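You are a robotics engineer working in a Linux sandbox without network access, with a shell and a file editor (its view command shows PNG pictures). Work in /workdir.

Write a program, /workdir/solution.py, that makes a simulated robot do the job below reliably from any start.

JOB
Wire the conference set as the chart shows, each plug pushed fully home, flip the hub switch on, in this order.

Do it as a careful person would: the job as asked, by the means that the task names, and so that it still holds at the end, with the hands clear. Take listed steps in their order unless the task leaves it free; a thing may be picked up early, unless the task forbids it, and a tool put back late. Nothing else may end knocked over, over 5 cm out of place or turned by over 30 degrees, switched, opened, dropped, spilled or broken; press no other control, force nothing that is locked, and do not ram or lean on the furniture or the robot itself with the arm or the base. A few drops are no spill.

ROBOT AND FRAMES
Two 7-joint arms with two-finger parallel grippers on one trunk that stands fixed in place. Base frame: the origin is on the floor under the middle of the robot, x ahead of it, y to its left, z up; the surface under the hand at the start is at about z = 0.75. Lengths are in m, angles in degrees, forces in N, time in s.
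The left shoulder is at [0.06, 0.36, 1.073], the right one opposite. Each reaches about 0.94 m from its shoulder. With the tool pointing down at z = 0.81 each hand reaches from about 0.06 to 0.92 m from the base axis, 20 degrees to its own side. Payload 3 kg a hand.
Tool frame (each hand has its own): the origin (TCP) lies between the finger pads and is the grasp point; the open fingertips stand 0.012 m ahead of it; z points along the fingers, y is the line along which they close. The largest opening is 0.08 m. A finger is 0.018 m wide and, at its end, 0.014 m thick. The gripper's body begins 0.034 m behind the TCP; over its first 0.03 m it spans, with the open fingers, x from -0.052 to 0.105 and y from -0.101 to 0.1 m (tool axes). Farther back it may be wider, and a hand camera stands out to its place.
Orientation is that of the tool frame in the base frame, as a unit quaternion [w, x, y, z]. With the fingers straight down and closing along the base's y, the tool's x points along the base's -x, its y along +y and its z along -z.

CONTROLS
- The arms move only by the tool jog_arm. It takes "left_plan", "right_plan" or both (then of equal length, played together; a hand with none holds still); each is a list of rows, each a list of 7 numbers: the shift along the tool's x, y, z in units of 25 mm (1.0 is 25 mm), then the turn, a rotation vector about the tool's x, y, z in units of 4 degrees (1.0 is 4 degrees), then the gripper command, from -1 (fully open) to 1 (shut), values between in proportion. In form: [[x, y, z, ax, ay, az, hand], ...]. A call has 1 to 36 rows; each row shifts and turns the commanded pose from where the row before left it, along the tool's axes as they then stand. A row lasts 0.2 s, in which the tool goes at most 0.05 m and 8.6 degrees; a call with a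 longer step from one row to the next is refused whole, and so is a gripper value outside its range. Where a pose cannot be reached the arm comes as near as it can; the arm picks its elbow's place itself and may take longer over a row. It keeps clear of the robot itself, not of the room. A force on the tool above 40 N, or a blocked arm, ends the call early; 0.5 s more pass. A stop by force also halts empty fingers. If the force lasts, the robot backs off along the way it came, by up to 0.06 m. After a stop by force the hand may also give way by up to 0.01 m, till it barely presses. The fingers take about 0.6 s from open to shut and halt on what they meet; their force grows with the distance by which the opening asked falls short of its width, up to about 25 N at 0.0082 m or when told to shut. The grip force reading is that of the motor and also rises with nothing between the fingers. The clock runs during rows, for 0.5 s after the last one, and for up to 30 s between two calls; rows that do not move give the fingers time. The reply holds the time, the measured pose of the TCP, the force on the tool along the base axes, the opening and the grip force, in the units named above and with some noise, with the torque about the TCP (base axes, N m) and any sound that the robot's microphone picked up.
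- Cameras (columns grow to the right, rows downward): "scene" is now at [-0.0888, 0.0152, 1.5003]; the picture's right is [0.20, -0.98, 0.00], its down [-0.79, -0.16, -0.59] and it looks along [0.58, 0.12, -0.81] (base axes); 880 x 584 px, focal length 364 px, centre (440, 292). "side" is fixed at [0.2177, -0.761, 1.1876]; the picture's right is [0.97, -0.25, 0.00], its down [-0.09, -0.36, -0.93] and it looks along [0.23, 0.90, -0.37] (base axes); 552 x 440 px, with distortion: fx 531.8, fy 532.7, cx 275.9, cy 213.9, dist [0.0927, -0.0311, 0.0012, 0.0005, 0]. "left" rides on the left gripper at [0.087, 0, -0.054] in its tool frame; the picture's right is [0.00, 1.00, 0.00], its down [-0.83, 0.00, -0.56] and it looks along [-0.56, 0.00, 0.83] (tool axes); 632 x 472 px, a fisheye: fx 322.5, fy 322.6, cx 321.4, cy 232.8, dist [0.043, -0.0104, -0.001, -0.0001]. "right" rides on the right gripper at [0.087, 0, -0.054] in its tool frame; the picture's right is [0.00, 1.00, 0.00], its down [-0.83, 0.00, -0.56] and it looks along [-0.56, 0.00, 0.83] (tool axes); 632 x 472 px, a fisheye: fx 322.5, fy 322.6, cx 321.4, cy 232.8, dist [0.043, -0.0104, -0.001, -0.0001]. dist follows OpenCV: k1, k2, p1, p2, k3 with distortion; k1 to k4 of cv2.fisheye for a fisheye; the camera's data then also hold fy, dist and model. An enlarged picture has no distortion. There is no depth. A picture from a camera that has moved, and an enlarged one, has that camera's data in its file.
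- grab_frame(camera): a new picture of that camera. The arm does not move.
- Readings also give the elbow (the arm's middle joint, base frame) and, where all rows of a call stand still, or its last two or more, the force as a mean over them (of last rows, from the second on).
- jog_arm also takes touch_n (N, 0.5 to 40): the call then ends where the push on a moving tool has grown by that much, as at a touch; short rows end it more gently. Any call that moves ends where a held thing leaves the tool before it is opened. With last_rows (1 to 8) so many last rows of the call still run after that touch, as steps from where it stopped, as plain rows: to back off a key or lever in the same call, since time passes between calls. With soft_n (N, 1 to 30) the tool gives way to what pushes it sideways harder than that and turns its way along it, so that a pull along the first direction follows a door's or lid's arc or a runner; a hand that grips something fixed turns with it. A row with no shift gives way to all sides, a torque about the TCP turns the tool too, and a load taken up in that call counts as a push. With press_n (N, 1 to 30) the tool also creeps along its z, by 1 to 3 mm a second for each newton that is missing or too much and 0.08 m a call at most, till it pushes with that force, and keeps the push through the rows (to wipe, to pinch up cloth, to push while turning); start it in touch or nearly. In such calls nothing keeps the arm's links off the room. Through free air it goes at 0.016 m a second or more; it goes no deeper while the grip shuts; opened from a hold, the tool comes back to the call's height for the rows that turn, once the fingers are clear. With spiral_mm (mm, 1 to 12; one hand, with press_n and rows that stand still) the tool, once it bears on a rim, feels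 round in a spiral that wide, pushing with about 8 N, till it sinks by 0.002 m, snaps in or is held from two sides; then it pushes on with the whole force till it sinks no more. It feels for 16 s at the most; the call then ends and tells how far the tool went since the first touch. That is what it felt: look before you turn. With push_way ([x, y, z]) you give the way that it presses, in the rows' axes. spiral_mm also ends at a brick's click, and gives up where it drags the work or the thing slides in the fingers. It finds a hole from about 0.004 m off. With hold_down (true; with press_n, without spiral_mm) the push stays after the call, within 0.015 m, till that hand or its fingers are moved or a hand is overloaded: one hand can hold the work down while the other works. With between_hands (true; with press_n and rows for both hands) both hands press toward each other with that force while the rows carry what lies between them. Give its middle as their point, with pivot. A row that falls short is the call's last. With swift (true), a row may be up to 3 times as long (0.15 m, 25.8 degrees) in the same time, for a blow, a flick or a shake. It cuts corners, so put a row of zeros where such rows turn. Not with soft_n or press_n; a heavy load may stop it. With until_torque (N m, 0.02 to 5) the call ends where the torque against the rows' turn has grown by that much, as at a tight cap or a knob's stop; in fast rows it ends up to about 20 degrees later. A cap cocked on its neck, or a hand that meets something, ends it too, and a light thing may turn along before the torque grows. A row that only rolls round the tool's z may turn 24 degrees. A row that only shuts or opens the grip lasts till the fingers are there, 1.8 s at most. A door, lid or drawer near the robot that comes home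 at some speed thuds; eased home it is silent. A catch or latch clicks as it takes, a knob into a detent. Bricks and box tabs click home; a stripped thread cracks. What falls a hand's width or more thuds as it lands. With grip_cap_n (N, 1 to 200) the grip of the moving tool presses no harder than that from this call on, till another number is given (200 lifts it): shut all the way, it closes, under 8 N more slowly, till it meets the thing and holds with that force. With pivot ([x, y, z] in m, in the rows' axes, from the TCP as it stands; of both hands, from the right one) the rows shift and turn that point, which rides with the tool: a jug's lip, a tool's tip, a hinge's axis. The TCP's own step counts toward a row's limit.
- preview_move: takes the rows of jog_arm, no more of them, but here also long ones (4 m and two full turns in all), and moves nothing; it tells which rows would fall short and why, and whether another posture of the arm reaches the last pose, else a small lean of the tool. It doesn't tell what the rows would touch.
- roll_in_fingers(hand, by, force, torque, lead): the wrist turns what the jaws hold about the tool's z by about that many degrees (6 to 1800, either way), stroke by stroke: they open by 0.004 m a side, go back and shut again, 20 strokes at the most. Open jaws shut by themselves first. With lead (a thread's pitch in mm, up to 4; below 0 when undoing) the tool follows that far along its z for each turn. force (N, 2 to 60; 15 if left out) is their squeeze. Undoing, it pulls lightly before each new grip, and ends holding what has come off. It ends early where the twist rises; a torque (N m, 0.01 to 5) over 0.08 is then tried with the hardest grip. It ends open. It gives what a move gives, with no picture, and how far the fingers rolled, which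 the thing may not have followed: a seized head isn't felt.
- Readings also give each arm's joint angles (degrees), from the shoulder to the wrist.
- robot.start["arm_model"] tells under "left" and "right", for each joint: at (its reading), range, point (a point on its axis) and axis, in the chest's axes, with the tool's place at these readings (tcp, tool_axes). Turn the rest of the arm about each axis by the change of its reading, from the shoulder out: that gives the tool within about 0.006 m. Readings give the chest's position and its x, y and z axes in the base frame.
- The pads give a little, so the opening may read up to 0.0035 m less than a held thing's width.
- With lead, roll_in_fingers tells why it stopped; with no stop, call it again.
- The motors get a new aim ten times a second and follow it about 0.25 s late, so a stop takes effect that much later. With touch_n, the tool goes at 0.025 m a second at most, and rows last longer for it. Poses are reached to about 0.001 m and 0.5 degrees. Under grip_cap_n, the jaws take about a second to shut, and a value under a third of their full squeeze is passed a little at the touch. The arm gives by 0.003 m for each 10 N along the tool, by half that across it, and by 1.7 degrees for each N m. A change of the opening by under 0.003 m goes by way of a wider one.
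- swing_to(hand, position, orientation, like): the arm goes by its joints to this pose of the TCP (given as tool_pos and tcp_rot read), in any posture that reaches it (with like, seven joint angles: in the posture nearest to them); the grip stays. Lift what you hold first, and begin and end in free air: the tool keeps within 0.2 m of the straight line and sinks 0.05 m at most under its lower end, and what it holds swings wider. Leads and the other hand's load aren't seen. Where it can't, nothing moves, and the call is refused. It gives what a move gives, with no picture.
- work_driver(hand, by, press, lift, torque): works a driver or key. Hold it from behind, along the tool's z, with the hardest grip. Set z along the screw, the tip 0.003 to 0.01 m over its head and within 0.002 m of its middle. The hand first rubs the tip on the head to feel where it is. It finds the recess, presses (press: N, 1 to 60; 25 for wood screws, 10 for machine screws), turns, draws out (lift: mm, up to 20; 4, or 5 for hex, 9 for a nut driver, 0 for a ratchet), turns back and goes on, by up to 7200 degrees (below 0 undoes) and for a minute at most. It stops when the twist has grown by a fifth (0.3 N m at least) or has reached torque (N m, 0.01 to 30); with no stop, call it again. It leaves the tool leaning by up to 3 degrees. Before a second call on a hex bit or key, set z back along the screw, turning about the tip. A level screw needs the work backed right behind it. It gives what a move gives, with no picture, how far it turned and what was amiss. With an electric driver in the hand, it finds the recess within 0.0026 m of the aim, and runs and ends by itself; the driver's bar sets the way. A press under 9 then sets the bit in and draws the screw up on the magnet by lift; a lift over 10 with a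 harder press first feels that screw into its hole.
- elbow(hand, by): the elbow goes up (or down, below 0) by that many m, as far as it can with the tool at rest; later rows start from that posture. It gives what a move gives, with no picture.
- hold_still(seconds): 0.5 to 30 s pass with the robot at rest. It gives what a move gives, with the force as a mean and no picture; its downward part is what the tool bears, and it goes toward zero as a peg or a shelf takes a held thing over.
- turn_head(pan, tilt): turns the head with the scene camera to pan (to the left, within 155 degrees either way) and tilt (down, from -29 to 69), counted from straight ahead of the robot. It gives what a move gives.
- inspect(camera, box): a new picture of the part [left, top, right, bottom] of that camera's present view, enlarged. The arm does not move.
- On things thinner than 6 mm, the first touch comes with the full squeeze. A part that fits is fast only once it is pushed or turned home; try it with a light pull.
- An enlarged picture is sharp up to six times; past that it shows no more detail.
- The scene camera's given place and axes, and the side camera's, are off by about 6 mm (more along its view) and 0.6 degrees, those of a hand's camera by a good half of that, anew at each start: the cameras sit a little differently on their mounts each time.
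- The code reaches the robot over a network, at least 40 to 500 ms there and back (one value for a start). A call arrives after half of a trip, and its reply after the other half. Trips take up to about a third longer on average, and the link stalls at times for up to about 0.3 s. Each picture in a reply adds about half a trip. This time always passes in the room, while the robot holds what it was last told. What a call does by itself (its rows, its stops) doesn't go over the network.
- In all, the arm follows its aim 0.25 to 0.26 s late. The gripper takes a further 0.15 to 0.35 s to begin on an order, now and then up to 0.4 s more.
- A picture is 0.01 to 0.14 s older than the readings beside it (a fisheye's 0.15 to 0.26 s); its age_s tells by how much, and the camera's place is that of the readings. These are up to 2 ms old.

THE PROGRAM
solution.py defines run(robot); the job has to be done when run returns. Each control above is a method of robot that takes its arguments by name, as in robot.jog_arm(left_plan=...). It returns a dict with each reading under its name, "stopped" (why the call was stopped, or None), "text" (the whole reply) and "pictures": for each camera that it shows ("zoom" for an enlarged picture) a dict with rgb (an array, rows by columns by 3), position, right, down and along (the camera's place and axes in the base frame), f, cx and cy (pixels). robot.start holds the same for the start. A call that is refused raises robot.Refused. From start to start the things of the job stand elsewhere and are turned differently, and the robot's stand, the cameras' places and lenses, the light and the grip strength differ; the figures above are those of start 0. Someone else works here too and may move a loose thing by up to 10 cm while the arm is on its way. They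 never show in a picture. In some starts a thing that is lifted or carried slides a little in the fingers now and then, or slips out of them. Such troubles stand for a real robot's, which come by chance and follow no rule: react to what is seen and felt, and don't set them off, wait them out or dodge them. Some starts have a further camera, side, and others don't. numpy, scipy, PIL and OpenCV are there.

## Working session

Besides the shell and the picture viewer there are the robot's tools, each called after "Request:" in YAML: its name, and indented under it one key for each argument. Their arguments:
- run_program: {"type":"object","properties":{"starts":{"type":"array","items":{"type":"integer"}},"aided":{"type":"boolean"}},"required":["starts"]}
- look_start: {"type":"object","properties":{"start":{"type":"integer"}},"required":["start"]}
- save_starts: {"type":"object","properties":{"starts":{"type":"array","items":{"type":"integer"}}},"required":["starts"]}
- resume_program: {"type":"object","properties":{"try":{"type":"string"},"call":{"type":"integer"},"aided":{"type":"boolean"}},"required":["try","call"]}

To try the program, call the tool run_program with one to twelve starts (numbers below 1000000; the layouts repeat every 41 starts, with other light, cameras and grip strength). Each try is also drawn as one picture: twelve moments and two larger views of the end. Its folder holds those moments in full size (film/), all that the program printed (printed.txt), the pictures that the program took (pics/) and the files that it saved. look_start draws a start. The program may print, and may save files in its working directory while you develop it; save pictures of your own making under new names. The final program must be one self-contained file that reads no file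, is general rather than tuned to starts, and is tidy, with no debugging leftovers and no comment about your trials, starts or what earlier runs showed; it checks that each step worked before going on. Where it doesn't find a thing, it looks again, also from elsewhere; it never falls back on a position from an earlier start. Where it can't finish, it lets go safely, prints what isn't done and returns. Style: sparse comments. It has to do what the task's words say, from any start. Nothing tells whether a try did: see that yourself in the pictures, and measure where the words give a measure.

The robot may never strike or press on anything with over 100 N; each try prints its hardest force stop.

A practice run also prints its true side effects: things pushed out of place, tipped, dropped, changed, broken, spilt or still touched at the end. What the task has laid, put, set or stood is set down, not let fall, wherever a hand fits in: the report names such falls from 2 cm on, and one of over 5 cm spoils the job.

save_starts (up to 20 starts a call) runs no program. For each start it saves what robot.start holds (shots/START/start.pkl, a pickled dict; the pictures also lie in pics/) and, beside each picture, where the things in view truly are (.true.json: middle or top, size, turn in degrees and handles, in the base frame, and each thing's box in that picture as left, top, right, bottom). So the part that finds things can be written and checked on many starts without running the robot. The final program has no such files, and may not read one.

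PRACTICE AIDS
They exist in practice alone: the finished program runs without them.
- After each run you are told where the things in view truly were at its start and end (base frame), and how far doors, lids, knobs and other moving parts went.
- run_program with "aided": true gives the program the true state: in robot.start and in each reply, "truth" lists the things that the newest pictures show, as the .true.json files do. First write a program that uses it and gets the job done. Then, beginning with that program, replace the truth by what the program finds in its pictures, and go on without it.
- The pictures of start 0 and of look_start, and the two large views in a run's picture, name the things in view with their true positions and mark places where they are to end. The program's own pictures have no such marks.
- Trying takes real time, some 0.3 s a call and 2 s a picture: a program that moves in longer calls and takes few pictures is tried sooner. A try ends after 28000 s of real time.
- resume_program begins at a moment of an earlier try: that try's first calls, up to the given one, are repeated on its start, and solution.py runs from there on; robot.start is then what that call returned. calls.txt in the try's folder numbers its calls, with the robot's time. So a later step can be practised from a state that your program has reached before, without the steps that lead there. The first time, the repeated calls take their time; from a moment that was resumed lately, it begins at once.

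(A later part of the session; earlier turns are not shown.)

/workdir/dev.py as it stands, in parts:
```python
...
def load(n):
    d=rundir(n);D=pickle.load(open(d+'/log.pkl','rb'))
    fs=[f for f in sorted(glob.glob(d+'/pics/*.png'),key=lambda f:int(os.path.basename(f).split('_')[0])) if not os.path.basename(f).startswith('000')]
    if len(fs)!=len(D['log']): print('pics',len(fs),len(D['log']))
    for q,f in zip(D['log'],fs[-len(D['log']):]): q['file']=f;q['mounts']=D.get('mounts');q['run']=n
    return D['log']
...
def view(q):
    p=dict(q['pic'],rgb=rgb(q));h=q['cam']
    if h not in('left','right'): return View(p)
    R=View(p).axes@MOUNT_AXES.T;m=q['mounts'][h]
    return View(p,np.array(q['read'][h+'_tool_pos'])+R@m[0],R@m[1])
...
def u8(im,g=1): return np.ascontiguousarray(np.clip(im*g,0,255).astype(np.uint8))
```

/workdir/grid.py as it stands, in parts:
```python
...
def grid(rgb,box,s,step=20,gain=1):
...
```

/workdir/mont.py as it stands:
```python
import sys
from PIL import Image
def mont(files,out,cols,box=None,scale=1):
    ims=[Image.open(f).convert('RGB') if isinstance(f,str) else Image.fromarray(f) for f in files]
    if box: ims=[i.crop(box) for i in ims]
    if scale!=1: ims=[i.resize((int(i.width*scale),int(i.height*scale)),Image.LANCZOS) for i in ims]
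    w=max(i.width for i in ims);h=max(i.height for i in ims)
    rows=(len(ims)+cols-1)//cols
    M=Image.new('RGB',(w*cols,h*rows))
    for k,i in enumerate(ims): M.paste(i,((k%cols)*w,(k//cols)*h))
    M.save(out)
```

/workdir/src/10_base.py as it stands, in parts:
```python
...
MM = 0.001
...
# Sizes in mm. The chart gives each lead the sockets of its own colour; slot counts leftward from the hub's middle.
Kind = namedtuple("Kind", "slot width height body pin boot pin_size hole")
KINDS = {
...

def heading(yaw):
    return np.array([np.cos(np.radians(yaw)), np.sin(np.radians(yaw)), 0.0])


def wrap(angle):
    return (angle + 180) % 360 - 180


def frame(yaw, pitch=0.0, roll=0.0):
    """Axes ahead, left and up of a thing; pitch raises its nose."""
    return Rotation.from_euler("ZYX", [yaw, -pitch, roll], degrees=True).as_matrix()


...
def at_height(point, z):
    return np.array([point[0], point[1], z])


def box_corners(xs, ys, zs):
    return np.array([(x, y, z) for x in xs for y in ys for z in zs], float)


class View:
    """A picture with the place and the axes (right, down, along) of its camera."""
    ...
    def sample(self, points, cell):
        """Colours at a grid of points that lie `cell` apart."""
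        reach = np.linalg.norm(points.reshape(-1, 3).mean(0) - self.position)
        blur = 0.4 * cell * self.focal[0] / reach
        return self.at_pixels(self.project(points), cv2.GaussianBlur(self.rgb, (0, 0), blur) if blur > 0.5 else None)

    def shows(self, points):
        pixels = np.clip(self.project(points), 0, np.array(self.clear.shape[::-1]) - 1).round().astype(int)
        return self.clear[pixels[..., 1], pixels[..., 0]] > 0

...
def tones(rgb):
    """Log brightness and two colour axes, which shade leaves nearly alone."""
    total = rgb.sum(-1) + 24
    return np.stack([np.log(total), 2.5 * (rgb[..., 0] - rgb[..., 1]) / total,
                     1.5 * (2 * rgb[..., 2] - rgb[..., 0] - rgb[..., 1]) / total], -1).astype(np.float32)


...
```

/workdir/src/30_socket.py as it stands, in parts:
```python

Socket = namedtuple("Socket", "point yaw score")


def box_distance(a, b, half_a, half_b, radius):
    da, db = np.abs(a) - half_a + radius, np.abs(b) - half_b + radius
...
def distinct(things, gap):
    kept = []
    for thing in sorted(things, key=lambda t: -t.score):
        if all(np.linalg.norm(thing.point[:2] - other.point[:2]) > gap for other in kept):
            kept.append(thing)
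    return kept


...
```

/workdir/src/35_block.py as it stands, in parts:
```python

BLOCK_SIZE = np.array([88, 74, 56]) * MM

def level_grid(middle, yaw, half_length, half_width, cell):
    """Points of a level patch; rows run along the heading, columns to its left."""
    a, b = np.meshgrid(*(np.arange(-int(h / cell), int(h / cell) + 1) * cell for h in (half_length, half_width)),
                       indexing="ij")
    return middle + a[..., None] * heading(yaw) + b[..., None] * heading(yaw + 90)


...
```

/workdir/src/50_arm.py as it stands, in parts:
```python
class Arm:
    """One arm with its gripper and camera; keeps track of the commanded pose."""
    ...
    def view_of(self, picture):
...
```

View /workdir/v/a.png

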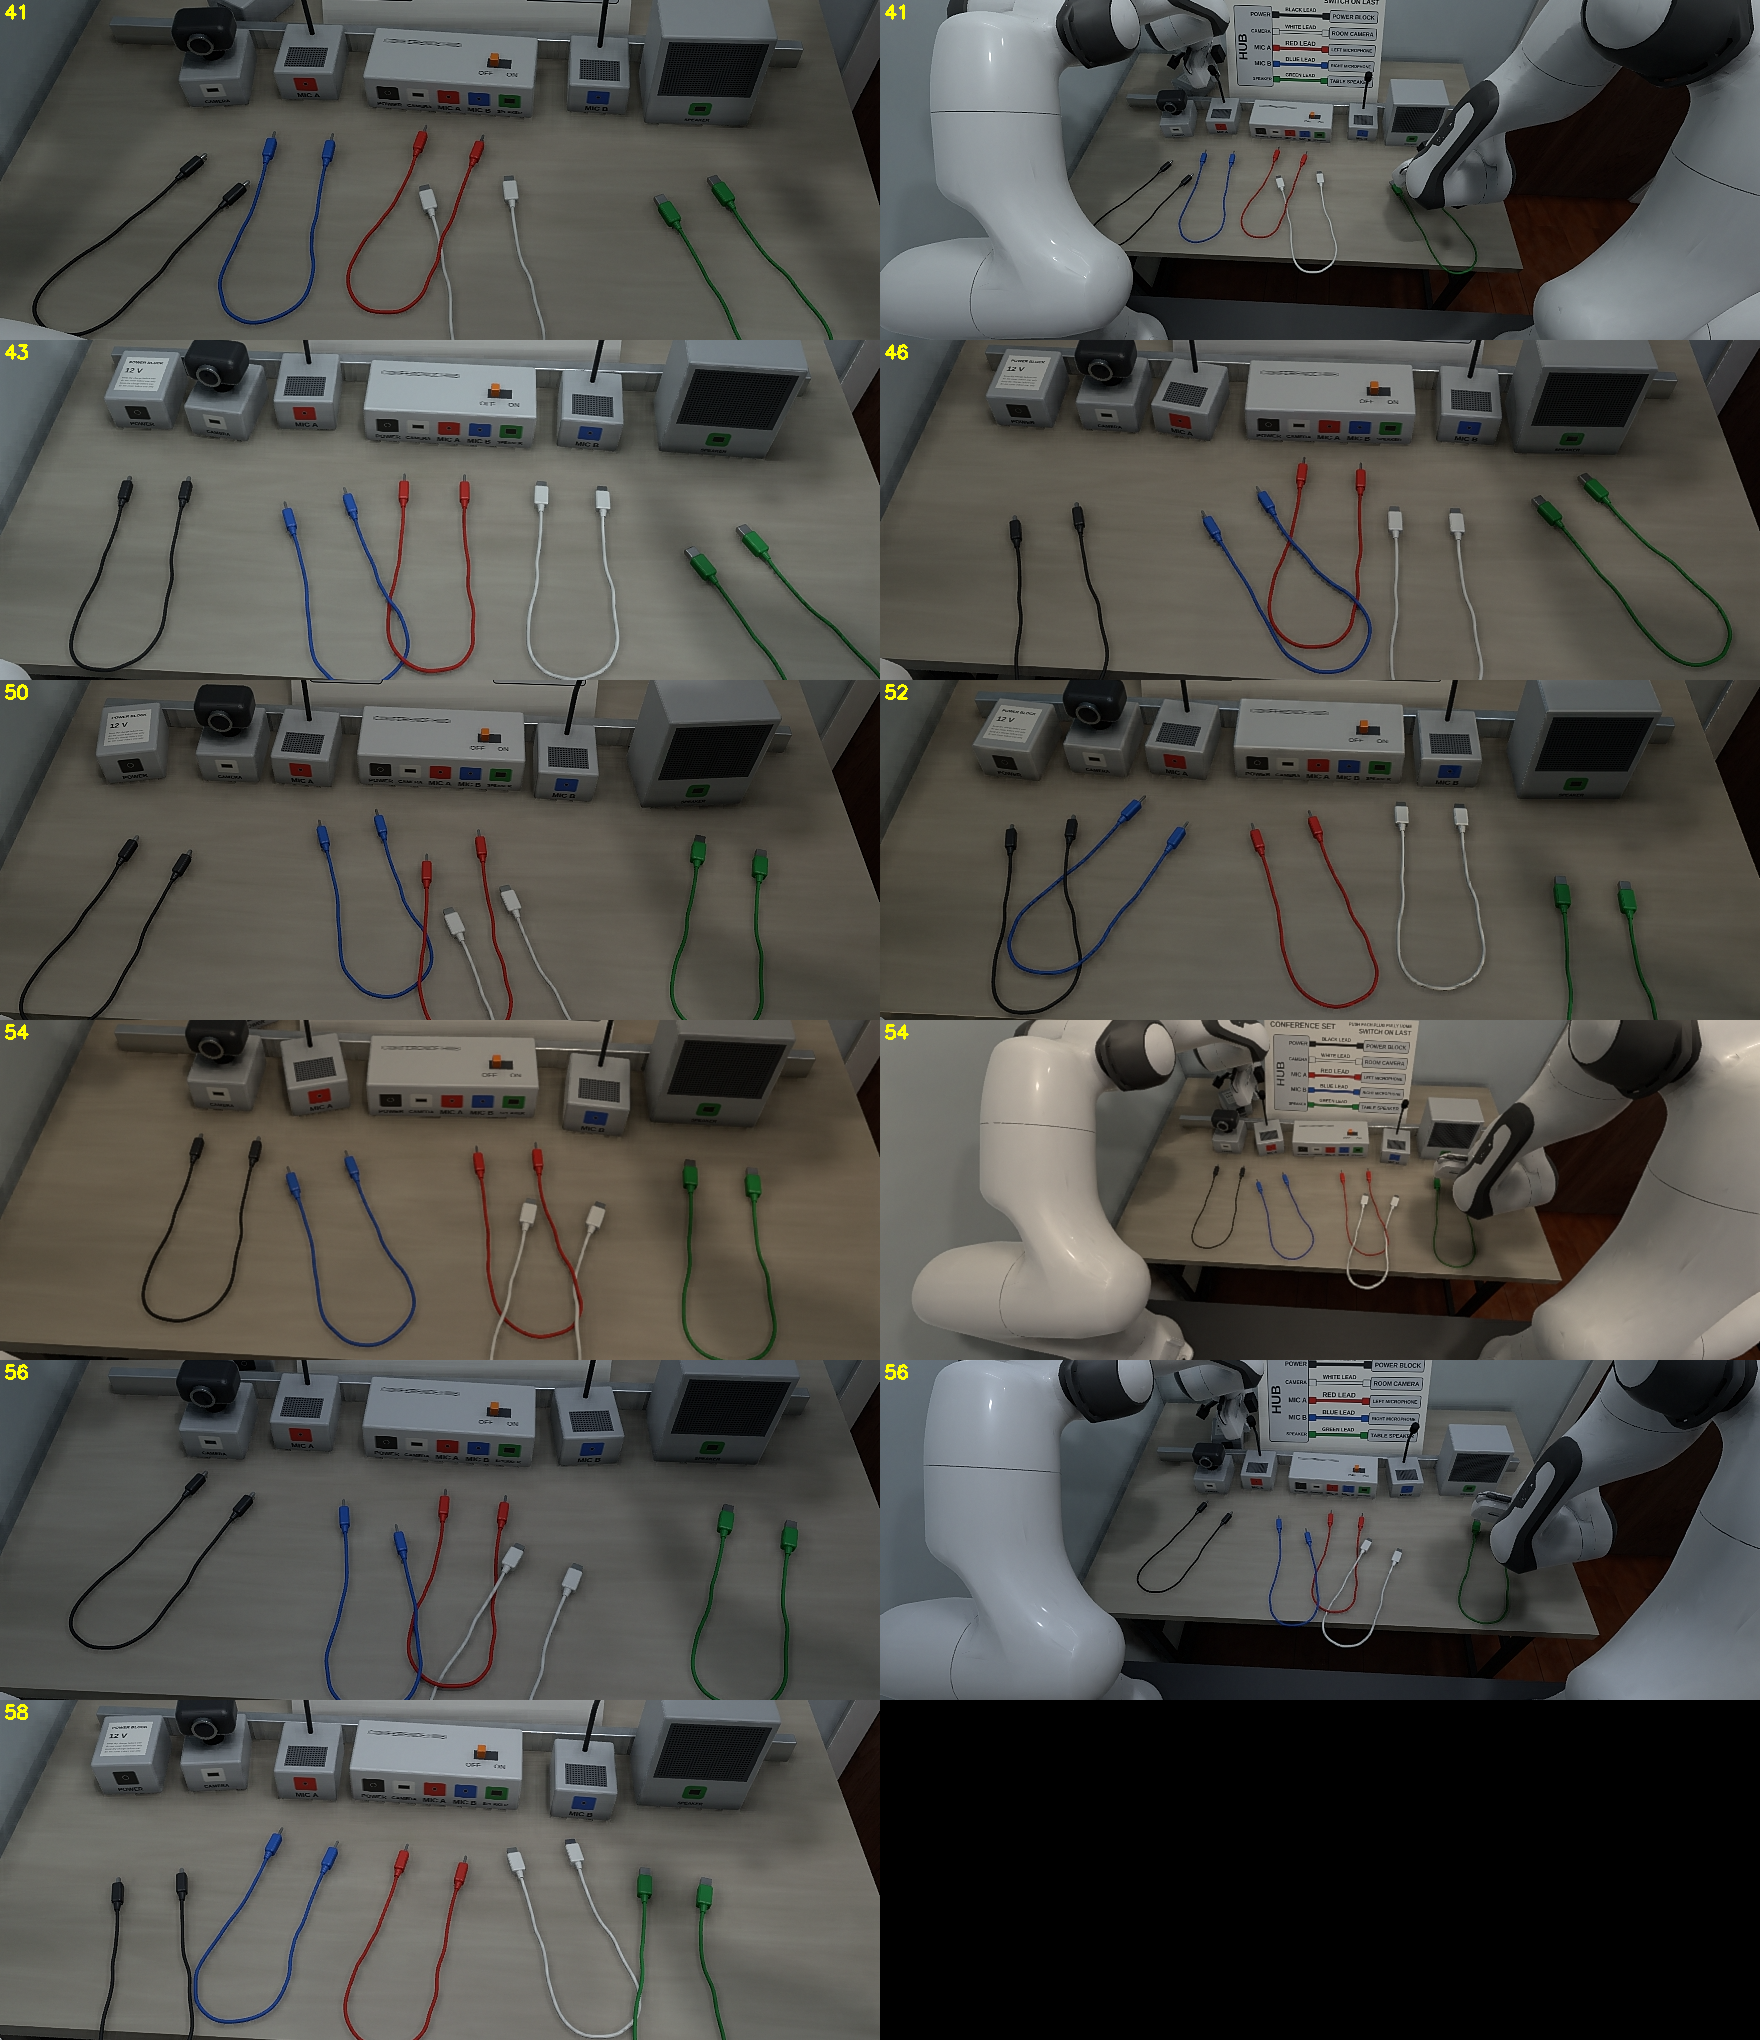

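View /workdir/v/b.png

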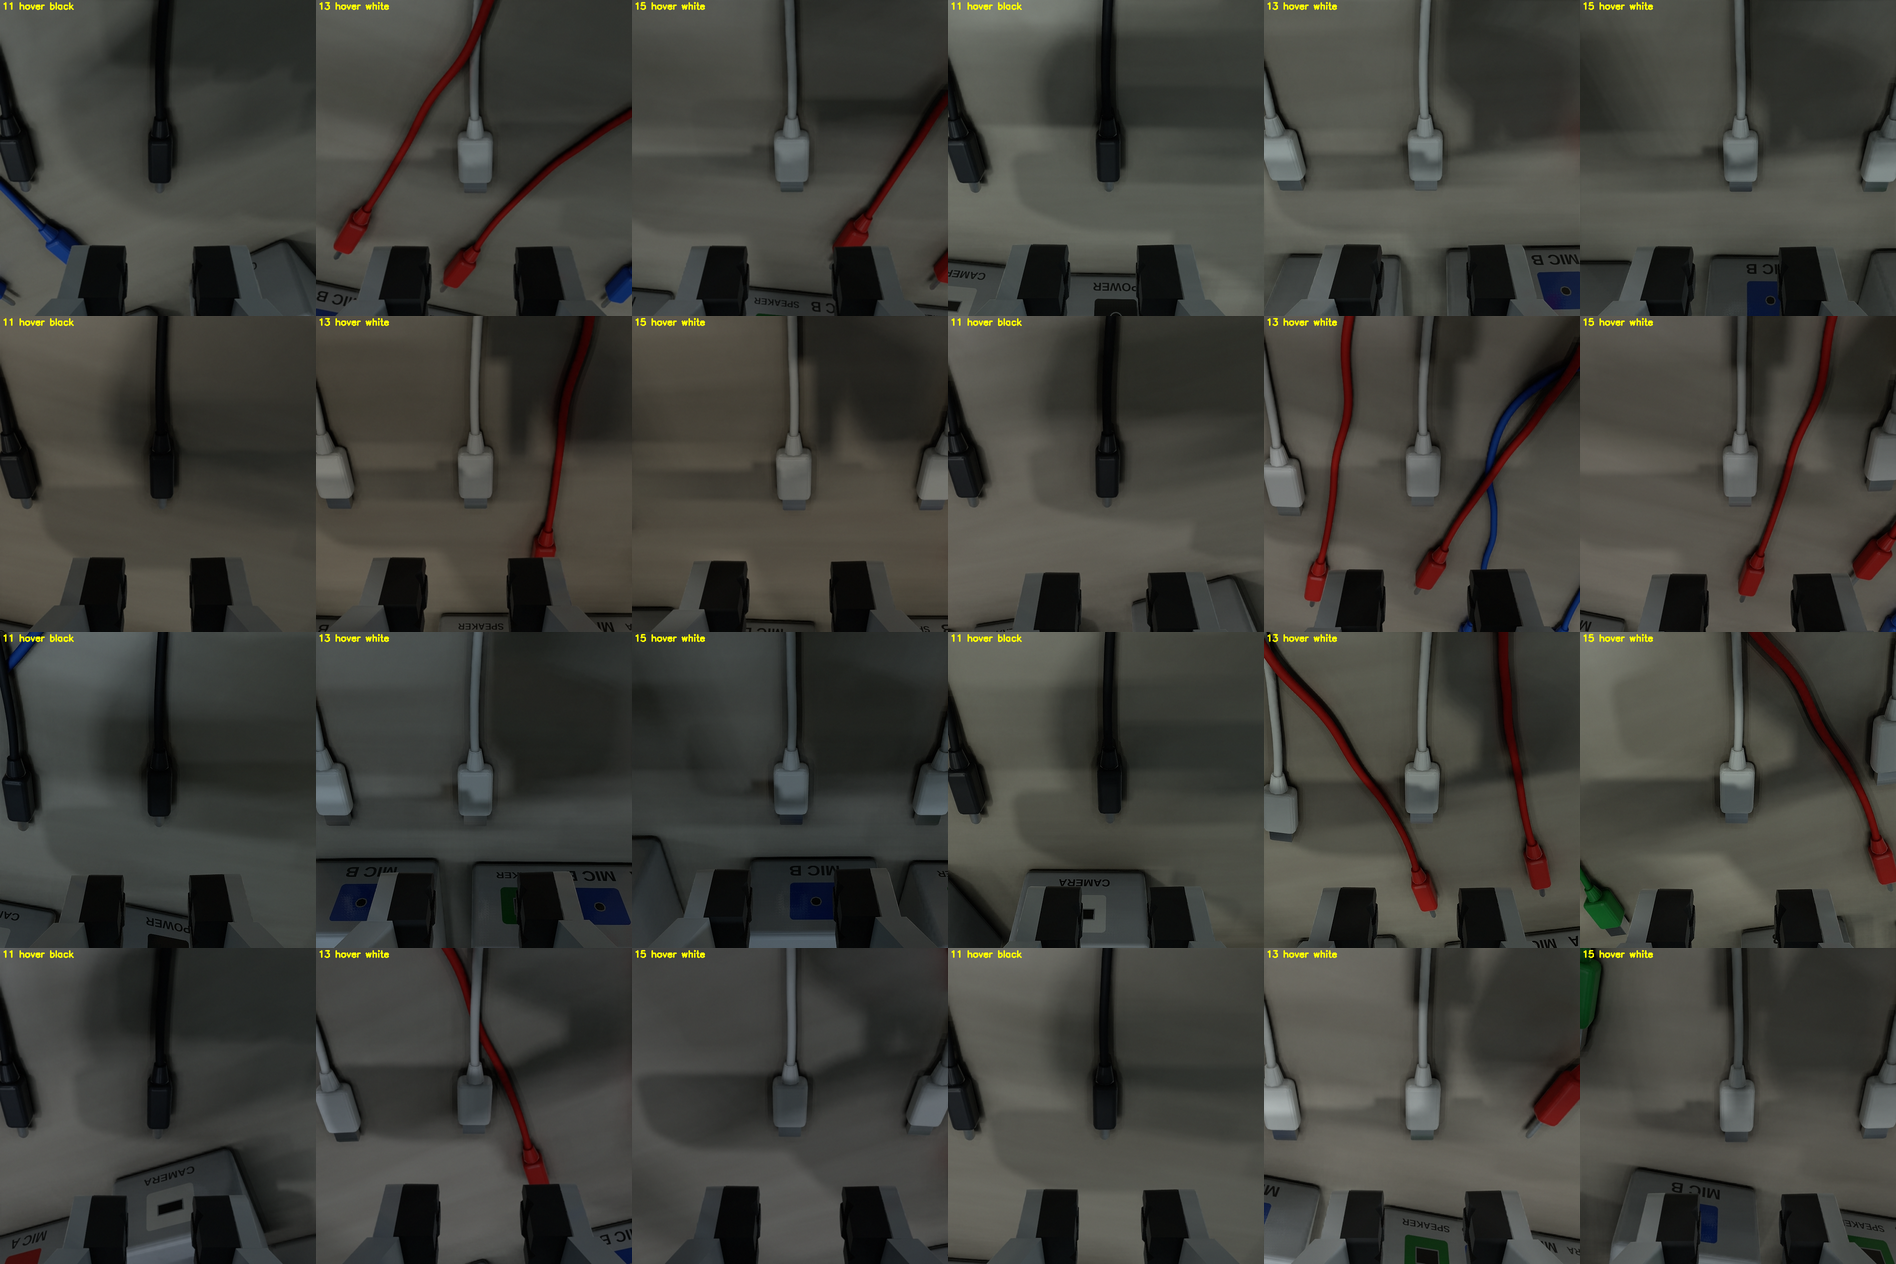

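```bash
cd /workdir && python3 - <<'E'
s=open('src/10_base.py').read()
i=s.index('Kind = namedtuple');j=s.index('def heading')
s=s[:i]+'''Kind = namedtuple("Kind", "slot width height pin hole")
KINDS = {
    "black": Kind(2, 12, 12, 9, (3.3,)),
    "white": Kind(1, 17, 10, 9, (6.6, 2.9)),
    "red": Kind(0, 12, 12, 14, (2.3,)),
    "blue": Kind(-1, 12, 12, 14, (2.3,)),
    "green": Kind(-2, 16, 13, 13, (6.5, 4.7)),
}
HALF_BODY = 14 * MM

# A plug (middle of its body), a socket (middle of its mouth) or the power block (middle of its top).
Sighting = namedtuple("Sighting", "point yaw score")


'''+s[j:]
open('src/10_base.py','w').write(s)
for f in ('src/30_socket.py','src/35_block.py'):
    s=open(f).read().replace('Socket = namedtuple("Socket", "point yaw score")\n\n\n','\n').replace('Socket(','Sighting(').replace('[88, 74, 56]','[88, 76, 56]')
    open(f,'w').write(s)
E
cat > src/40_plug.py <<'E'


def disc(width, cell):
    return cv2.getStructuringElement(cv2.MORPH_ELLIPSE, (int(width / cell) | 1,) * 2)


def ramp(value, low, high):
    return np.clip((value - low) / (high - low), 0, 1).astype(np.float32)


def lead_shares(view, grid, cell, width):
    """How much each point of a level grid looks like a part of each lead that is less than `width` across."""
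    rgb = view.sample(grid, cell)
    shown = view.shows(grid)
    light, red, blue = np.moveaxis(tones(rgb * 100 / np.median(rgb[shown if shown.any() else ~shown] + 1, axis=0)), -1, 0)
    grey = ramp(np.hypot(red, blue), 0.45, 0.25) * shown
    pale = (light + 1.5 * blue * grey).astype(np.float32)
    thin, wide = disc(7 * MM, cell), disc(width, cell)
    floor = cv2.morphologyEx(cv2.morphologyEx(pale, cv2.MORPH_CLOSE, thin), cv2.MORPH_OPEN, wide)
    ceiling = cv2.morphologyEx(cv2.morphologyEx(light, cv2.MORPH_OPEN, thin), cv2.MORPH_CLOSE, wide)
    return {"black": ramp(ceiling - light, 0.35, 0.8) * grey, "white": ramp(pale - floor, 0.12, 0.4) * grey,
            "red": ramp(red, 0.3, 0.8) * shown, "blue": ramp(blue, 0.35, 0.8) * shown,
            "green": ramp(-red - np.maximum(blue, 0), 0.25, 0.6) * shown}


def plug_parts(colour):
    """Corners of a plug's body, its boot and the start of its cable; x is ahead, from the body's middle."""
    half = np.array([HALF_BODY / MM, KINDS[colour].width / 2, KINDS[colour].height / 2])
    body = np.vstack([box_corners(*[(-h, h) for h in half - 1.2 * (1 - axis)]) for axis in np.eye(3)])
    rings = [[(x, r * np.cos(t), r * np.sin(t)) for t in np.arange(8) * np.pi / 4]
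             for x, r in ((-14, 4.5), (-23, 3.2), (-23, 2.1), (-33, 2.1))]
    return [body * MM, np.vstack(rings[:2]) * MM, np.vstack(rings[2:]) * MM]


def paint(shape, outlines):
    image = np.zeros(shape, np.uint8)
    for points in outlines:
        cv2.fillConvexPoly(image, cv2.convexHull(np.round(points * 16).astype(np.int32)), 1, shift=4)
    return image.astype(np.float32)


def plug_template(view, colour, point, yaw, cell):
    """Weights that reward a plug's outline, as this view sees it, and nothing like it close around."""
    half, ray = int(0.036 / cell), point - view.position
    parts = [part @ frame(yaw).T for part in plug_parts(colour)]
    flat = [(part - np.outer(part[:, 2], ray / ray[2]))[:, 1::-1] / cell + half for part in parts]
    inside = cv2.resize(paint((6 * half + 3,) * 2, [3 * p + 1 for p in flat]), (2 * half + 1,) * 2,
                        interpolation=cv2.INTER_AREA)
    around = cv2.dilate(inside, disc(7 * MM, cell)) - inside
    return inside / inside.sum() - around / around.sum()


def match_plugs(view, colour, grid, cell, share):
    """Plugs of this colour on a level grid, best first."""
    body = cv2.GaussianBlur(share, (0, 0), 5 * MM / cell)
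    peaks = np.argwhere((body > 0.45) & (body == ndimage.maximum_filter(body, int(0.016 / cell))))
    play = int(0.012 / cell)
    margin = int(0.036 / cell) + play
    padded = np.pad(share, margin)
    found = []
    for i, j in sorted(peaks, key=lambda p: -body[tuple(p)])[:12]:
        patch = padded[i:i + 2 * margin + 1, j:j + 2 * margin + 1]

        def match(yaw):
            score = cv2.matchTemplate(patch, plug_template(view, colour, grid[i, j], yaw, cell), cv2.TM_CCORR)
            shift = np.array(np.unravel_index(score.argmax(), score.shape)) - play
            return Sighting(grid[i, j] + np.r_[shift, 0] * cell, wrap(yaw), float(score.max()))

        rough = max(map(match, range(-180, 180, 12)), key=lambda s: s.score)
        found.append(max(map(match, range(rough.yaw - 8, rough.yaw + 9)), key=lambda s: s.score))
    return distinct(found, 18 * MM)
E
cat >> dev.py <<'E'
def true_plugs(T,c):
    out=[]
    for t in T or []:
        if t['name']==c+' plug':
            yaw=wrap(t['yaw']+90);k=KINDS[c]
            out.append(Sighting(np.array(t['centre'])-(k.pin-9)/2*MM*heading(yaw),yaw,t.get('tilt')))
    return out
E
cat > t1.py <<'E'
exec(open('dev.py').read())
Q=[q for d in sorted(glob.glob('runs/009_*'))+['runs/007_start3','runs/006_start3'] for q in load(d)]
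ims=[]
for q in Q:
    if q['tag']=='whole': T=q['truth']
    if q['tag']=='scene' and q['pic']['f']>600:
        v=view(q);t0=time.time();g=level_grid(np.array([0.43,0.03,0.756]),0,0.15,0.5,1.5*MM);sh=lead_shares(v,g,1.5*MM,0.03);line=q['run'][-3:]
        for c in KINDS:
            F=match_plugs(v,c,g,1.5*MM,sh[c]);P=true_plugs(q['truth'],c)
            line+=' | '+c[:3]
            for f in F[:3]:
                p=min(P,key=lambda p:np.linalg.norm(p.point-f.point));d=np.linalg.norm(p.point-f.point)
                line+=' %.2f(%d)'%(f.score,wrap(f.yaw-p.yaw)) if d<0.03 else ' X%.2f'%f.score
        print(line,round(time.time()-t0,1))
        ims.append(u8(np.stack([sh['white'],sh['black'],sh['red']+sh['green']+sh['blue']],-1)[::-1,::-1],255))
mont(ims[:8],'v/a.png',2);ims=[]
for q in Q:
    if q['tag'].startswith('hover'):
        c=q['tag'].split()[1];v=view(q);P=true_plugs(q['truth'],c);tp=np.array(q['read'][q['cam']+'_tool_pos'])
        p=min(P,key=lambda p:np.linalg.norm(p.point[:2]-tp[:2]));t0=time.time()
        g=level_grid(at_height(p.point+[.0033,.0021,0],0.75+KINDS[c].height/2*MM),0,0.075,0.075,0.75*MM);sh=lead_shares(v,g,0.75*MM,0.03)
        F=match_plugs(v,c,g,0.75*MM,sh[c]);f=F[0]
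        print(q['run'][-3:],c,((f.point-p.point)@frame(p.yaw)*1000).round(1),f.yaw-p.yaw,[round(f.score,2) for f in F],round(time.time()-t0,1),end=' || ')
        if c in('white','black'):
            sh=lead_shares(v,g,0.75*MM,0.03);ims.append(u8(np.stack([sh['white'],sh['black'],sh['red']+sh['green']+sh['blue']],-1)[::-1,::-1],255))
mont(ims,'v/b.png',9)
E
python3 t1.py
```

```text
t41 | bla 0.70(0) 0.70(1) X0.15 | whi 0.75(0) 0.75(1) X0.27 | red 0.79(0) 0.78(0) | blu 0.81(0) 0.78(3) X0.13 | gre 0.80(0) 0.80(-3) X0.16 0.6
t43 | bla 0.80(-1) 0.80(1) | whi 0.76(1) 0.75(-2) | red 0.80(1) 0.77(-1) | blu 0.81(-1) 0.77(-2) | gre 0.80(-2) 0.80(-3) 0.3
t46 | bla 0.81(1) 0.81(0) | whi 0.79(-1) 0.75(-3) X0.15 | red 0.80(1) 0.79(-3) | blu 0.78(-2) 0.77(-1) | gre 0.78(-4) 0.78(-1) 0.3
t50 | bla 0.79(1) 0.77(1) X0.23 | whi 0.69(-3) 0.68(-1) X0.42 | red 0.79(0) 0.79(-1) | blu 0.79(0) 0.78(-2) X0.25 | gre 0.79(-1) 0.78(-2) X0.16 0.5
t52 | bla 0.79(-1) 0.79(2) | whi 0.78(-1) 0.76(1) X0.27 | red 0.78(-1) 0.77(1) | blu 0.80(2) 0.79(1) | gre 0.81(-1) 0.80(0) 0.3
t54 | bla 0.81(1) 0.81(1) | whi 0.81(-1) 0.80(0) | red 0.80(-4) 0.78(0) | blu 0.80(0) 0.78(-2) | gre 0.79(-2) 0.79(-3) 0.3
t56 | bla 0.76(1) 0.75(1) | whi 0.78(-1) 0.77(2) | red 0.82(-1) 0.81(3) | blu 0.82(-1) 0.81(2) | gre 0.83(-2) 0.82(1) 0.3
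t58 | bla 0.83(2) 0.81(1) | whi 0.72(-3) 0.71(-2) X0.20 | red 0.80(1) 0.78(2) | blu 0.80(0) 0.79(0) | gre 0.81(-1) 0.79(-3) 0.3
rt3 | bla 0.73(1) 0.69(1) | whi 0.69(-3) 0.67(-2) | red 0.77(0) 0.76(0) | blu 0.75(1) 0.74(2) | gre 0.76(-2) 0.76(-5) 0.3
rt3 | bla 0.79(0) X0.34 | whi 0.67(0) | red 0.78(0) 0.76(-2) | blu 0.76(-1) 0.75(1) | gre 0.76(1) 0.3
rt3 | bla 0.73(-1) 0.70(1) | whi 0.69(-1) 0.67(-2) | red 0.77(0) 0.76(0) | blu 0.75(1) 0.75(2) | gre 0.76(-5) 0.76(-2) 0.3
t41 black [-0.1  0.7  0. ] -2.0 [0.71, 0.59, 0.59, 0.54, 0.13] 0.2 || t41 white [ 1.9 -0.   0. ] 1.0 [0.85, 0.56, 0.08] 0.2 || t41 white [ 1.  -0.3  0. ] 0.0 [0.85] 0.1 || t41 green [ 0.9 -0.6  0.5] -1.0 [0.87, 0.68] 0.1 || t43 black [0.3 0.6 0. ] -4.0 [0.66, 0.65, 0.3, 0.26] 0.2 || t43 white [ 2.6 -0.   0. ] 1.0 [0.76, 0.42, 0.08] 0.2 || t43 white [ 0.3 -0.1  0. ] 0.0 [0.74, 0.5] 0.1 || t43 green [0.5 0.4 0.5] -1.0 [0.87, 0.66] 0.1 || t46 black [-0.7  1.7  0. ] -5.0 [0.62, 0.58, 0.46, 0.26] 0.2 || t46 white [1.8 0.6 0. ] 1.0 [0.85, 0.47, 0.27] 0.2 || t46 white [0.3 0.6 0. ] -1.0 [0.83, 0.47] 0.1 || t46 green [ 1.2 -0.   0.5] 0.0 [0.88, 0.73] 0.1 || t50 black [-3.1  1.4  0. ] 174.0 [0.67, 0.61, 0.38, 0.24] 0.2 || t50 white [1.5 0.8 0. ] 1.0 [0.79, 0.74, 0.51, 0.51, 0.43] 0.2 || t50 white [3.6 0.1 0. ] 0.0 [0.81, 0.6, 0.38, 0.32, 0.29] 0.2 || t50 green [1.1 0.1 0.5] 0.0 [0.88, 0.74] 0.1 || t52 black [75.2 31.   0. ] -102.0 [0.61, 0.59, 0.49, 0.31] 0.2 || t52 white [ 1.  -0.2  0. ] 0.0 [0.81, 0.39, 0.34, 0.25, 0.19] 0.2 || t52 white [ 0.3 -0.9  0. ] -1.0 [0.87, 0.56, 0.33, 0.28, 0.25] 0.2 || t52 green [ 1.1 -0.1  0.5] -1.0 [0.88, 0.68] 0.1 || t54 black [ -0.  -67.7   0. ] 4.0 [0.61, 0.6] 0.1 || t54 white [4.9 0.  0. ] 1.0 [0.83, 0.29, 0.2, 0.17, 0.09] 0.2 || t54 white [ 3.  -0.7  0. ] 0.0 [0.85, 0.49] 0.1 ||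 t54 green [ 0.3 -0.1  0.5] 0.0 [0.89, 0.7] 0.1 || t56 black [-1.3  1.7  0. ] -2.0 [0.72, 0.63, 0.41, 0.28, 0.13] 0.2 || t56 white [ 1.   0.3 -1. ] 1.0 [0.81, 0.55, 0.43] 0.2 || t56 white [ 1.3 -0.4  0. ] 0.0 [0.8, 0.59, 0.08] 0.2 || t56 green [ 1.3 -0.6  0.5] -1.0 [0.86, 0.68] 0.1 || t58 black [  0.1 -69.    0. ] -5.0 [0.76, 0.67, 0.63, 0.27] 0.2 || t58 white [2.1 0.9 0. ] 1.0 [0.79, 0.56, 0.14, 0.09] 0.2 || t58 white [2.6 0.1 0. ] 1.0 [0.67, 0.46, 0.15] 0.2 || t58 green [1.1 0.1 0.5] -1.0 [0.88, 0.81] 0.1 || rt3 black [-0.   0.7  0. ] -3.0 [0.74, 0.59, 0.59, 0.54, 0.29] 0.3 || rt3 white [4.9 0.7 0. ] 2.0 [0.76, 0.24] 0.1 || rt3 green [ 0.2 -0.3  0.5] 1.0 [0.86, 0.68] 0.1 || rt3 red [ 0.3 -0.1  0. ] 0.0 [0.89, 0.26] 0.1 || rt3 red [ 1.3 -0.3  0. ] -1.0 [0.88] 0.1 || rt3 blue [ 1.1 -0.   0. ] 0.0 [0.86] 0.1 || rt3 blue [-1.  -0.1  0. ] 0.0 [0.77] 0.1 || 
```

View /workdir/v/a.png

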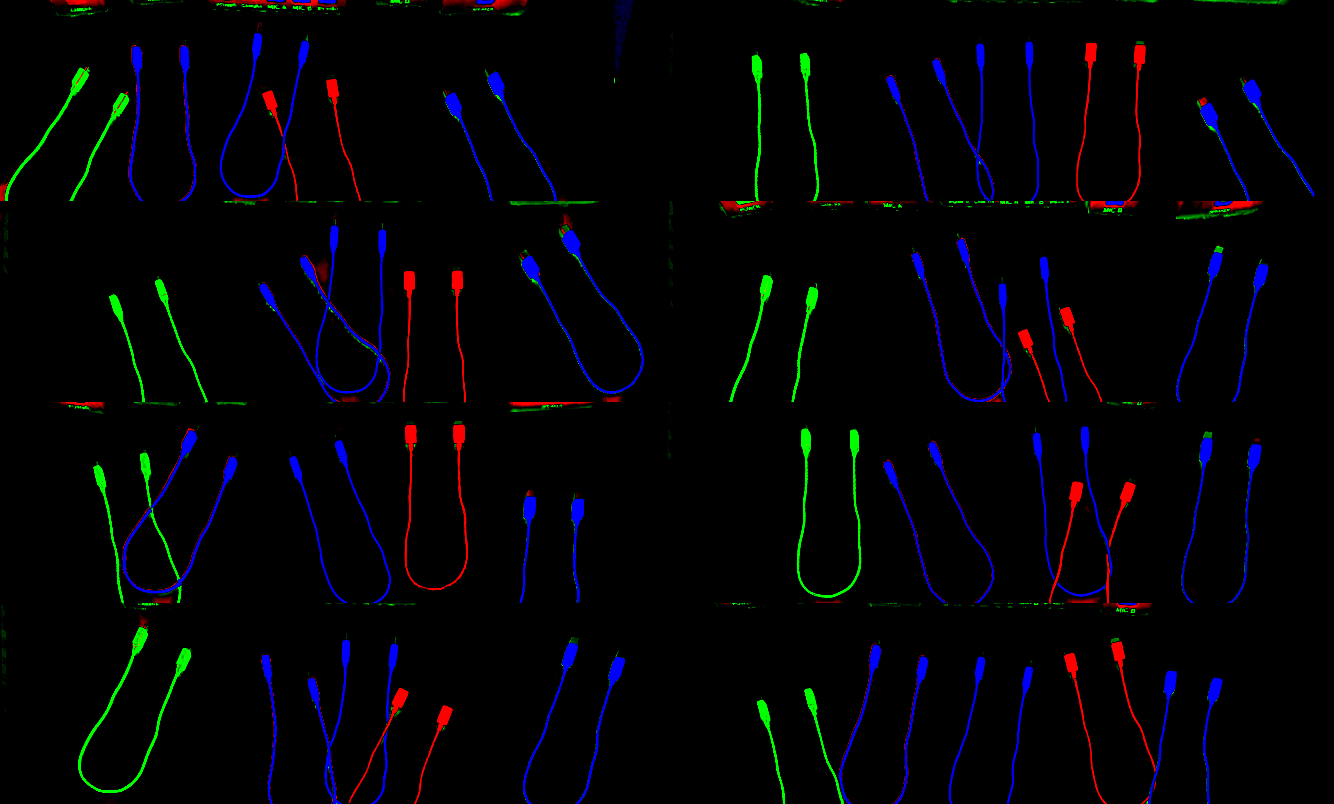

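View /workdir/v/b.png

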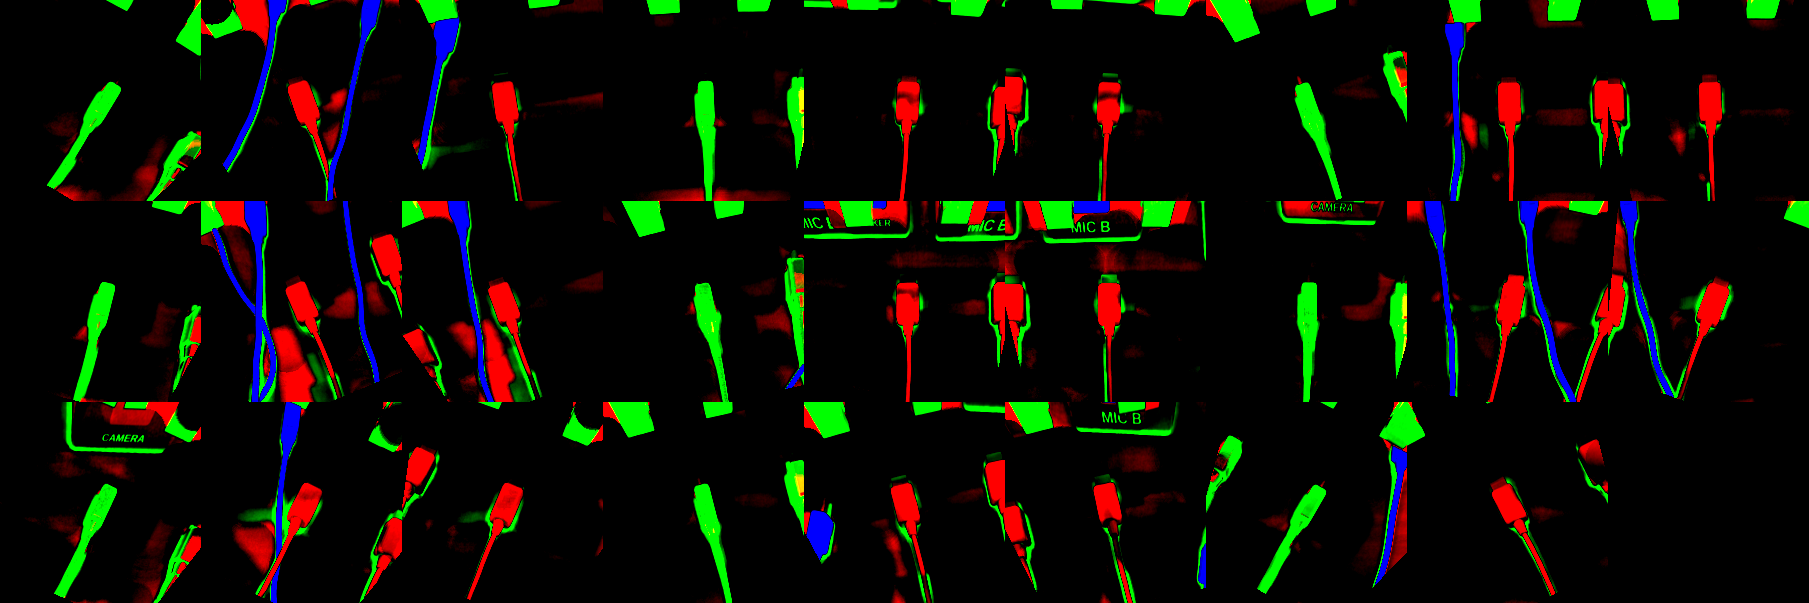

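```bash
cd /workdir && cat >> dev.py <<'E'
def fake_arm(q):
    h=q['cam'];a=Arm.__new__(Arm);a.side=h;a.reply=q['read'];a.mount=q['mounts'][h];return a
def view(q):
    p=dict(q['pic'],rgb=rgb(q))
    return fake_arm(q).view_of(p) if q['cam'] in('left','right') else View(p)
def gam(im,g=0.6): return u8(255*(np.clip(im,0,255)/255.)**g)
def shim(sh): return u8(np.stack([sh['white']+sh['red']+0.6*sh['black'],sh['white']+sh['green']+0.6*sh['black'],sh['white']+sh['blue']],-1)[::-1,::-1],255)
E
cat > t2.py <<'E'
exec(open('dev.py').read())
Q=[q for d in sorted(glob.glob('runs/009_*')) for q in load(d)]
ims=[gam(rgb(q)[190:420,250:390],0.5) for q in Q if q['tag']=='hover black']+[gam(rgb(q)[190:420,250:390]) for q in Q if q['tag']=='hover white'][::2]
mont(ims,'v/a.png',8,scale=1.6);ims=[]
for q in Q:
    if q['tag']=='survey':
        v=view(q);g=level_grid(np.array([0.47,0.2 if q['cam']=='left' else -0.17,0.756]),0,0.15,0.27,1.5*MM);ims.append(shim(lead_shares(v,g,1.5*MM,0.03)))
mont(ims,'v/b.png',4)
E
python3 t2.py
```

```text
(no output)
```

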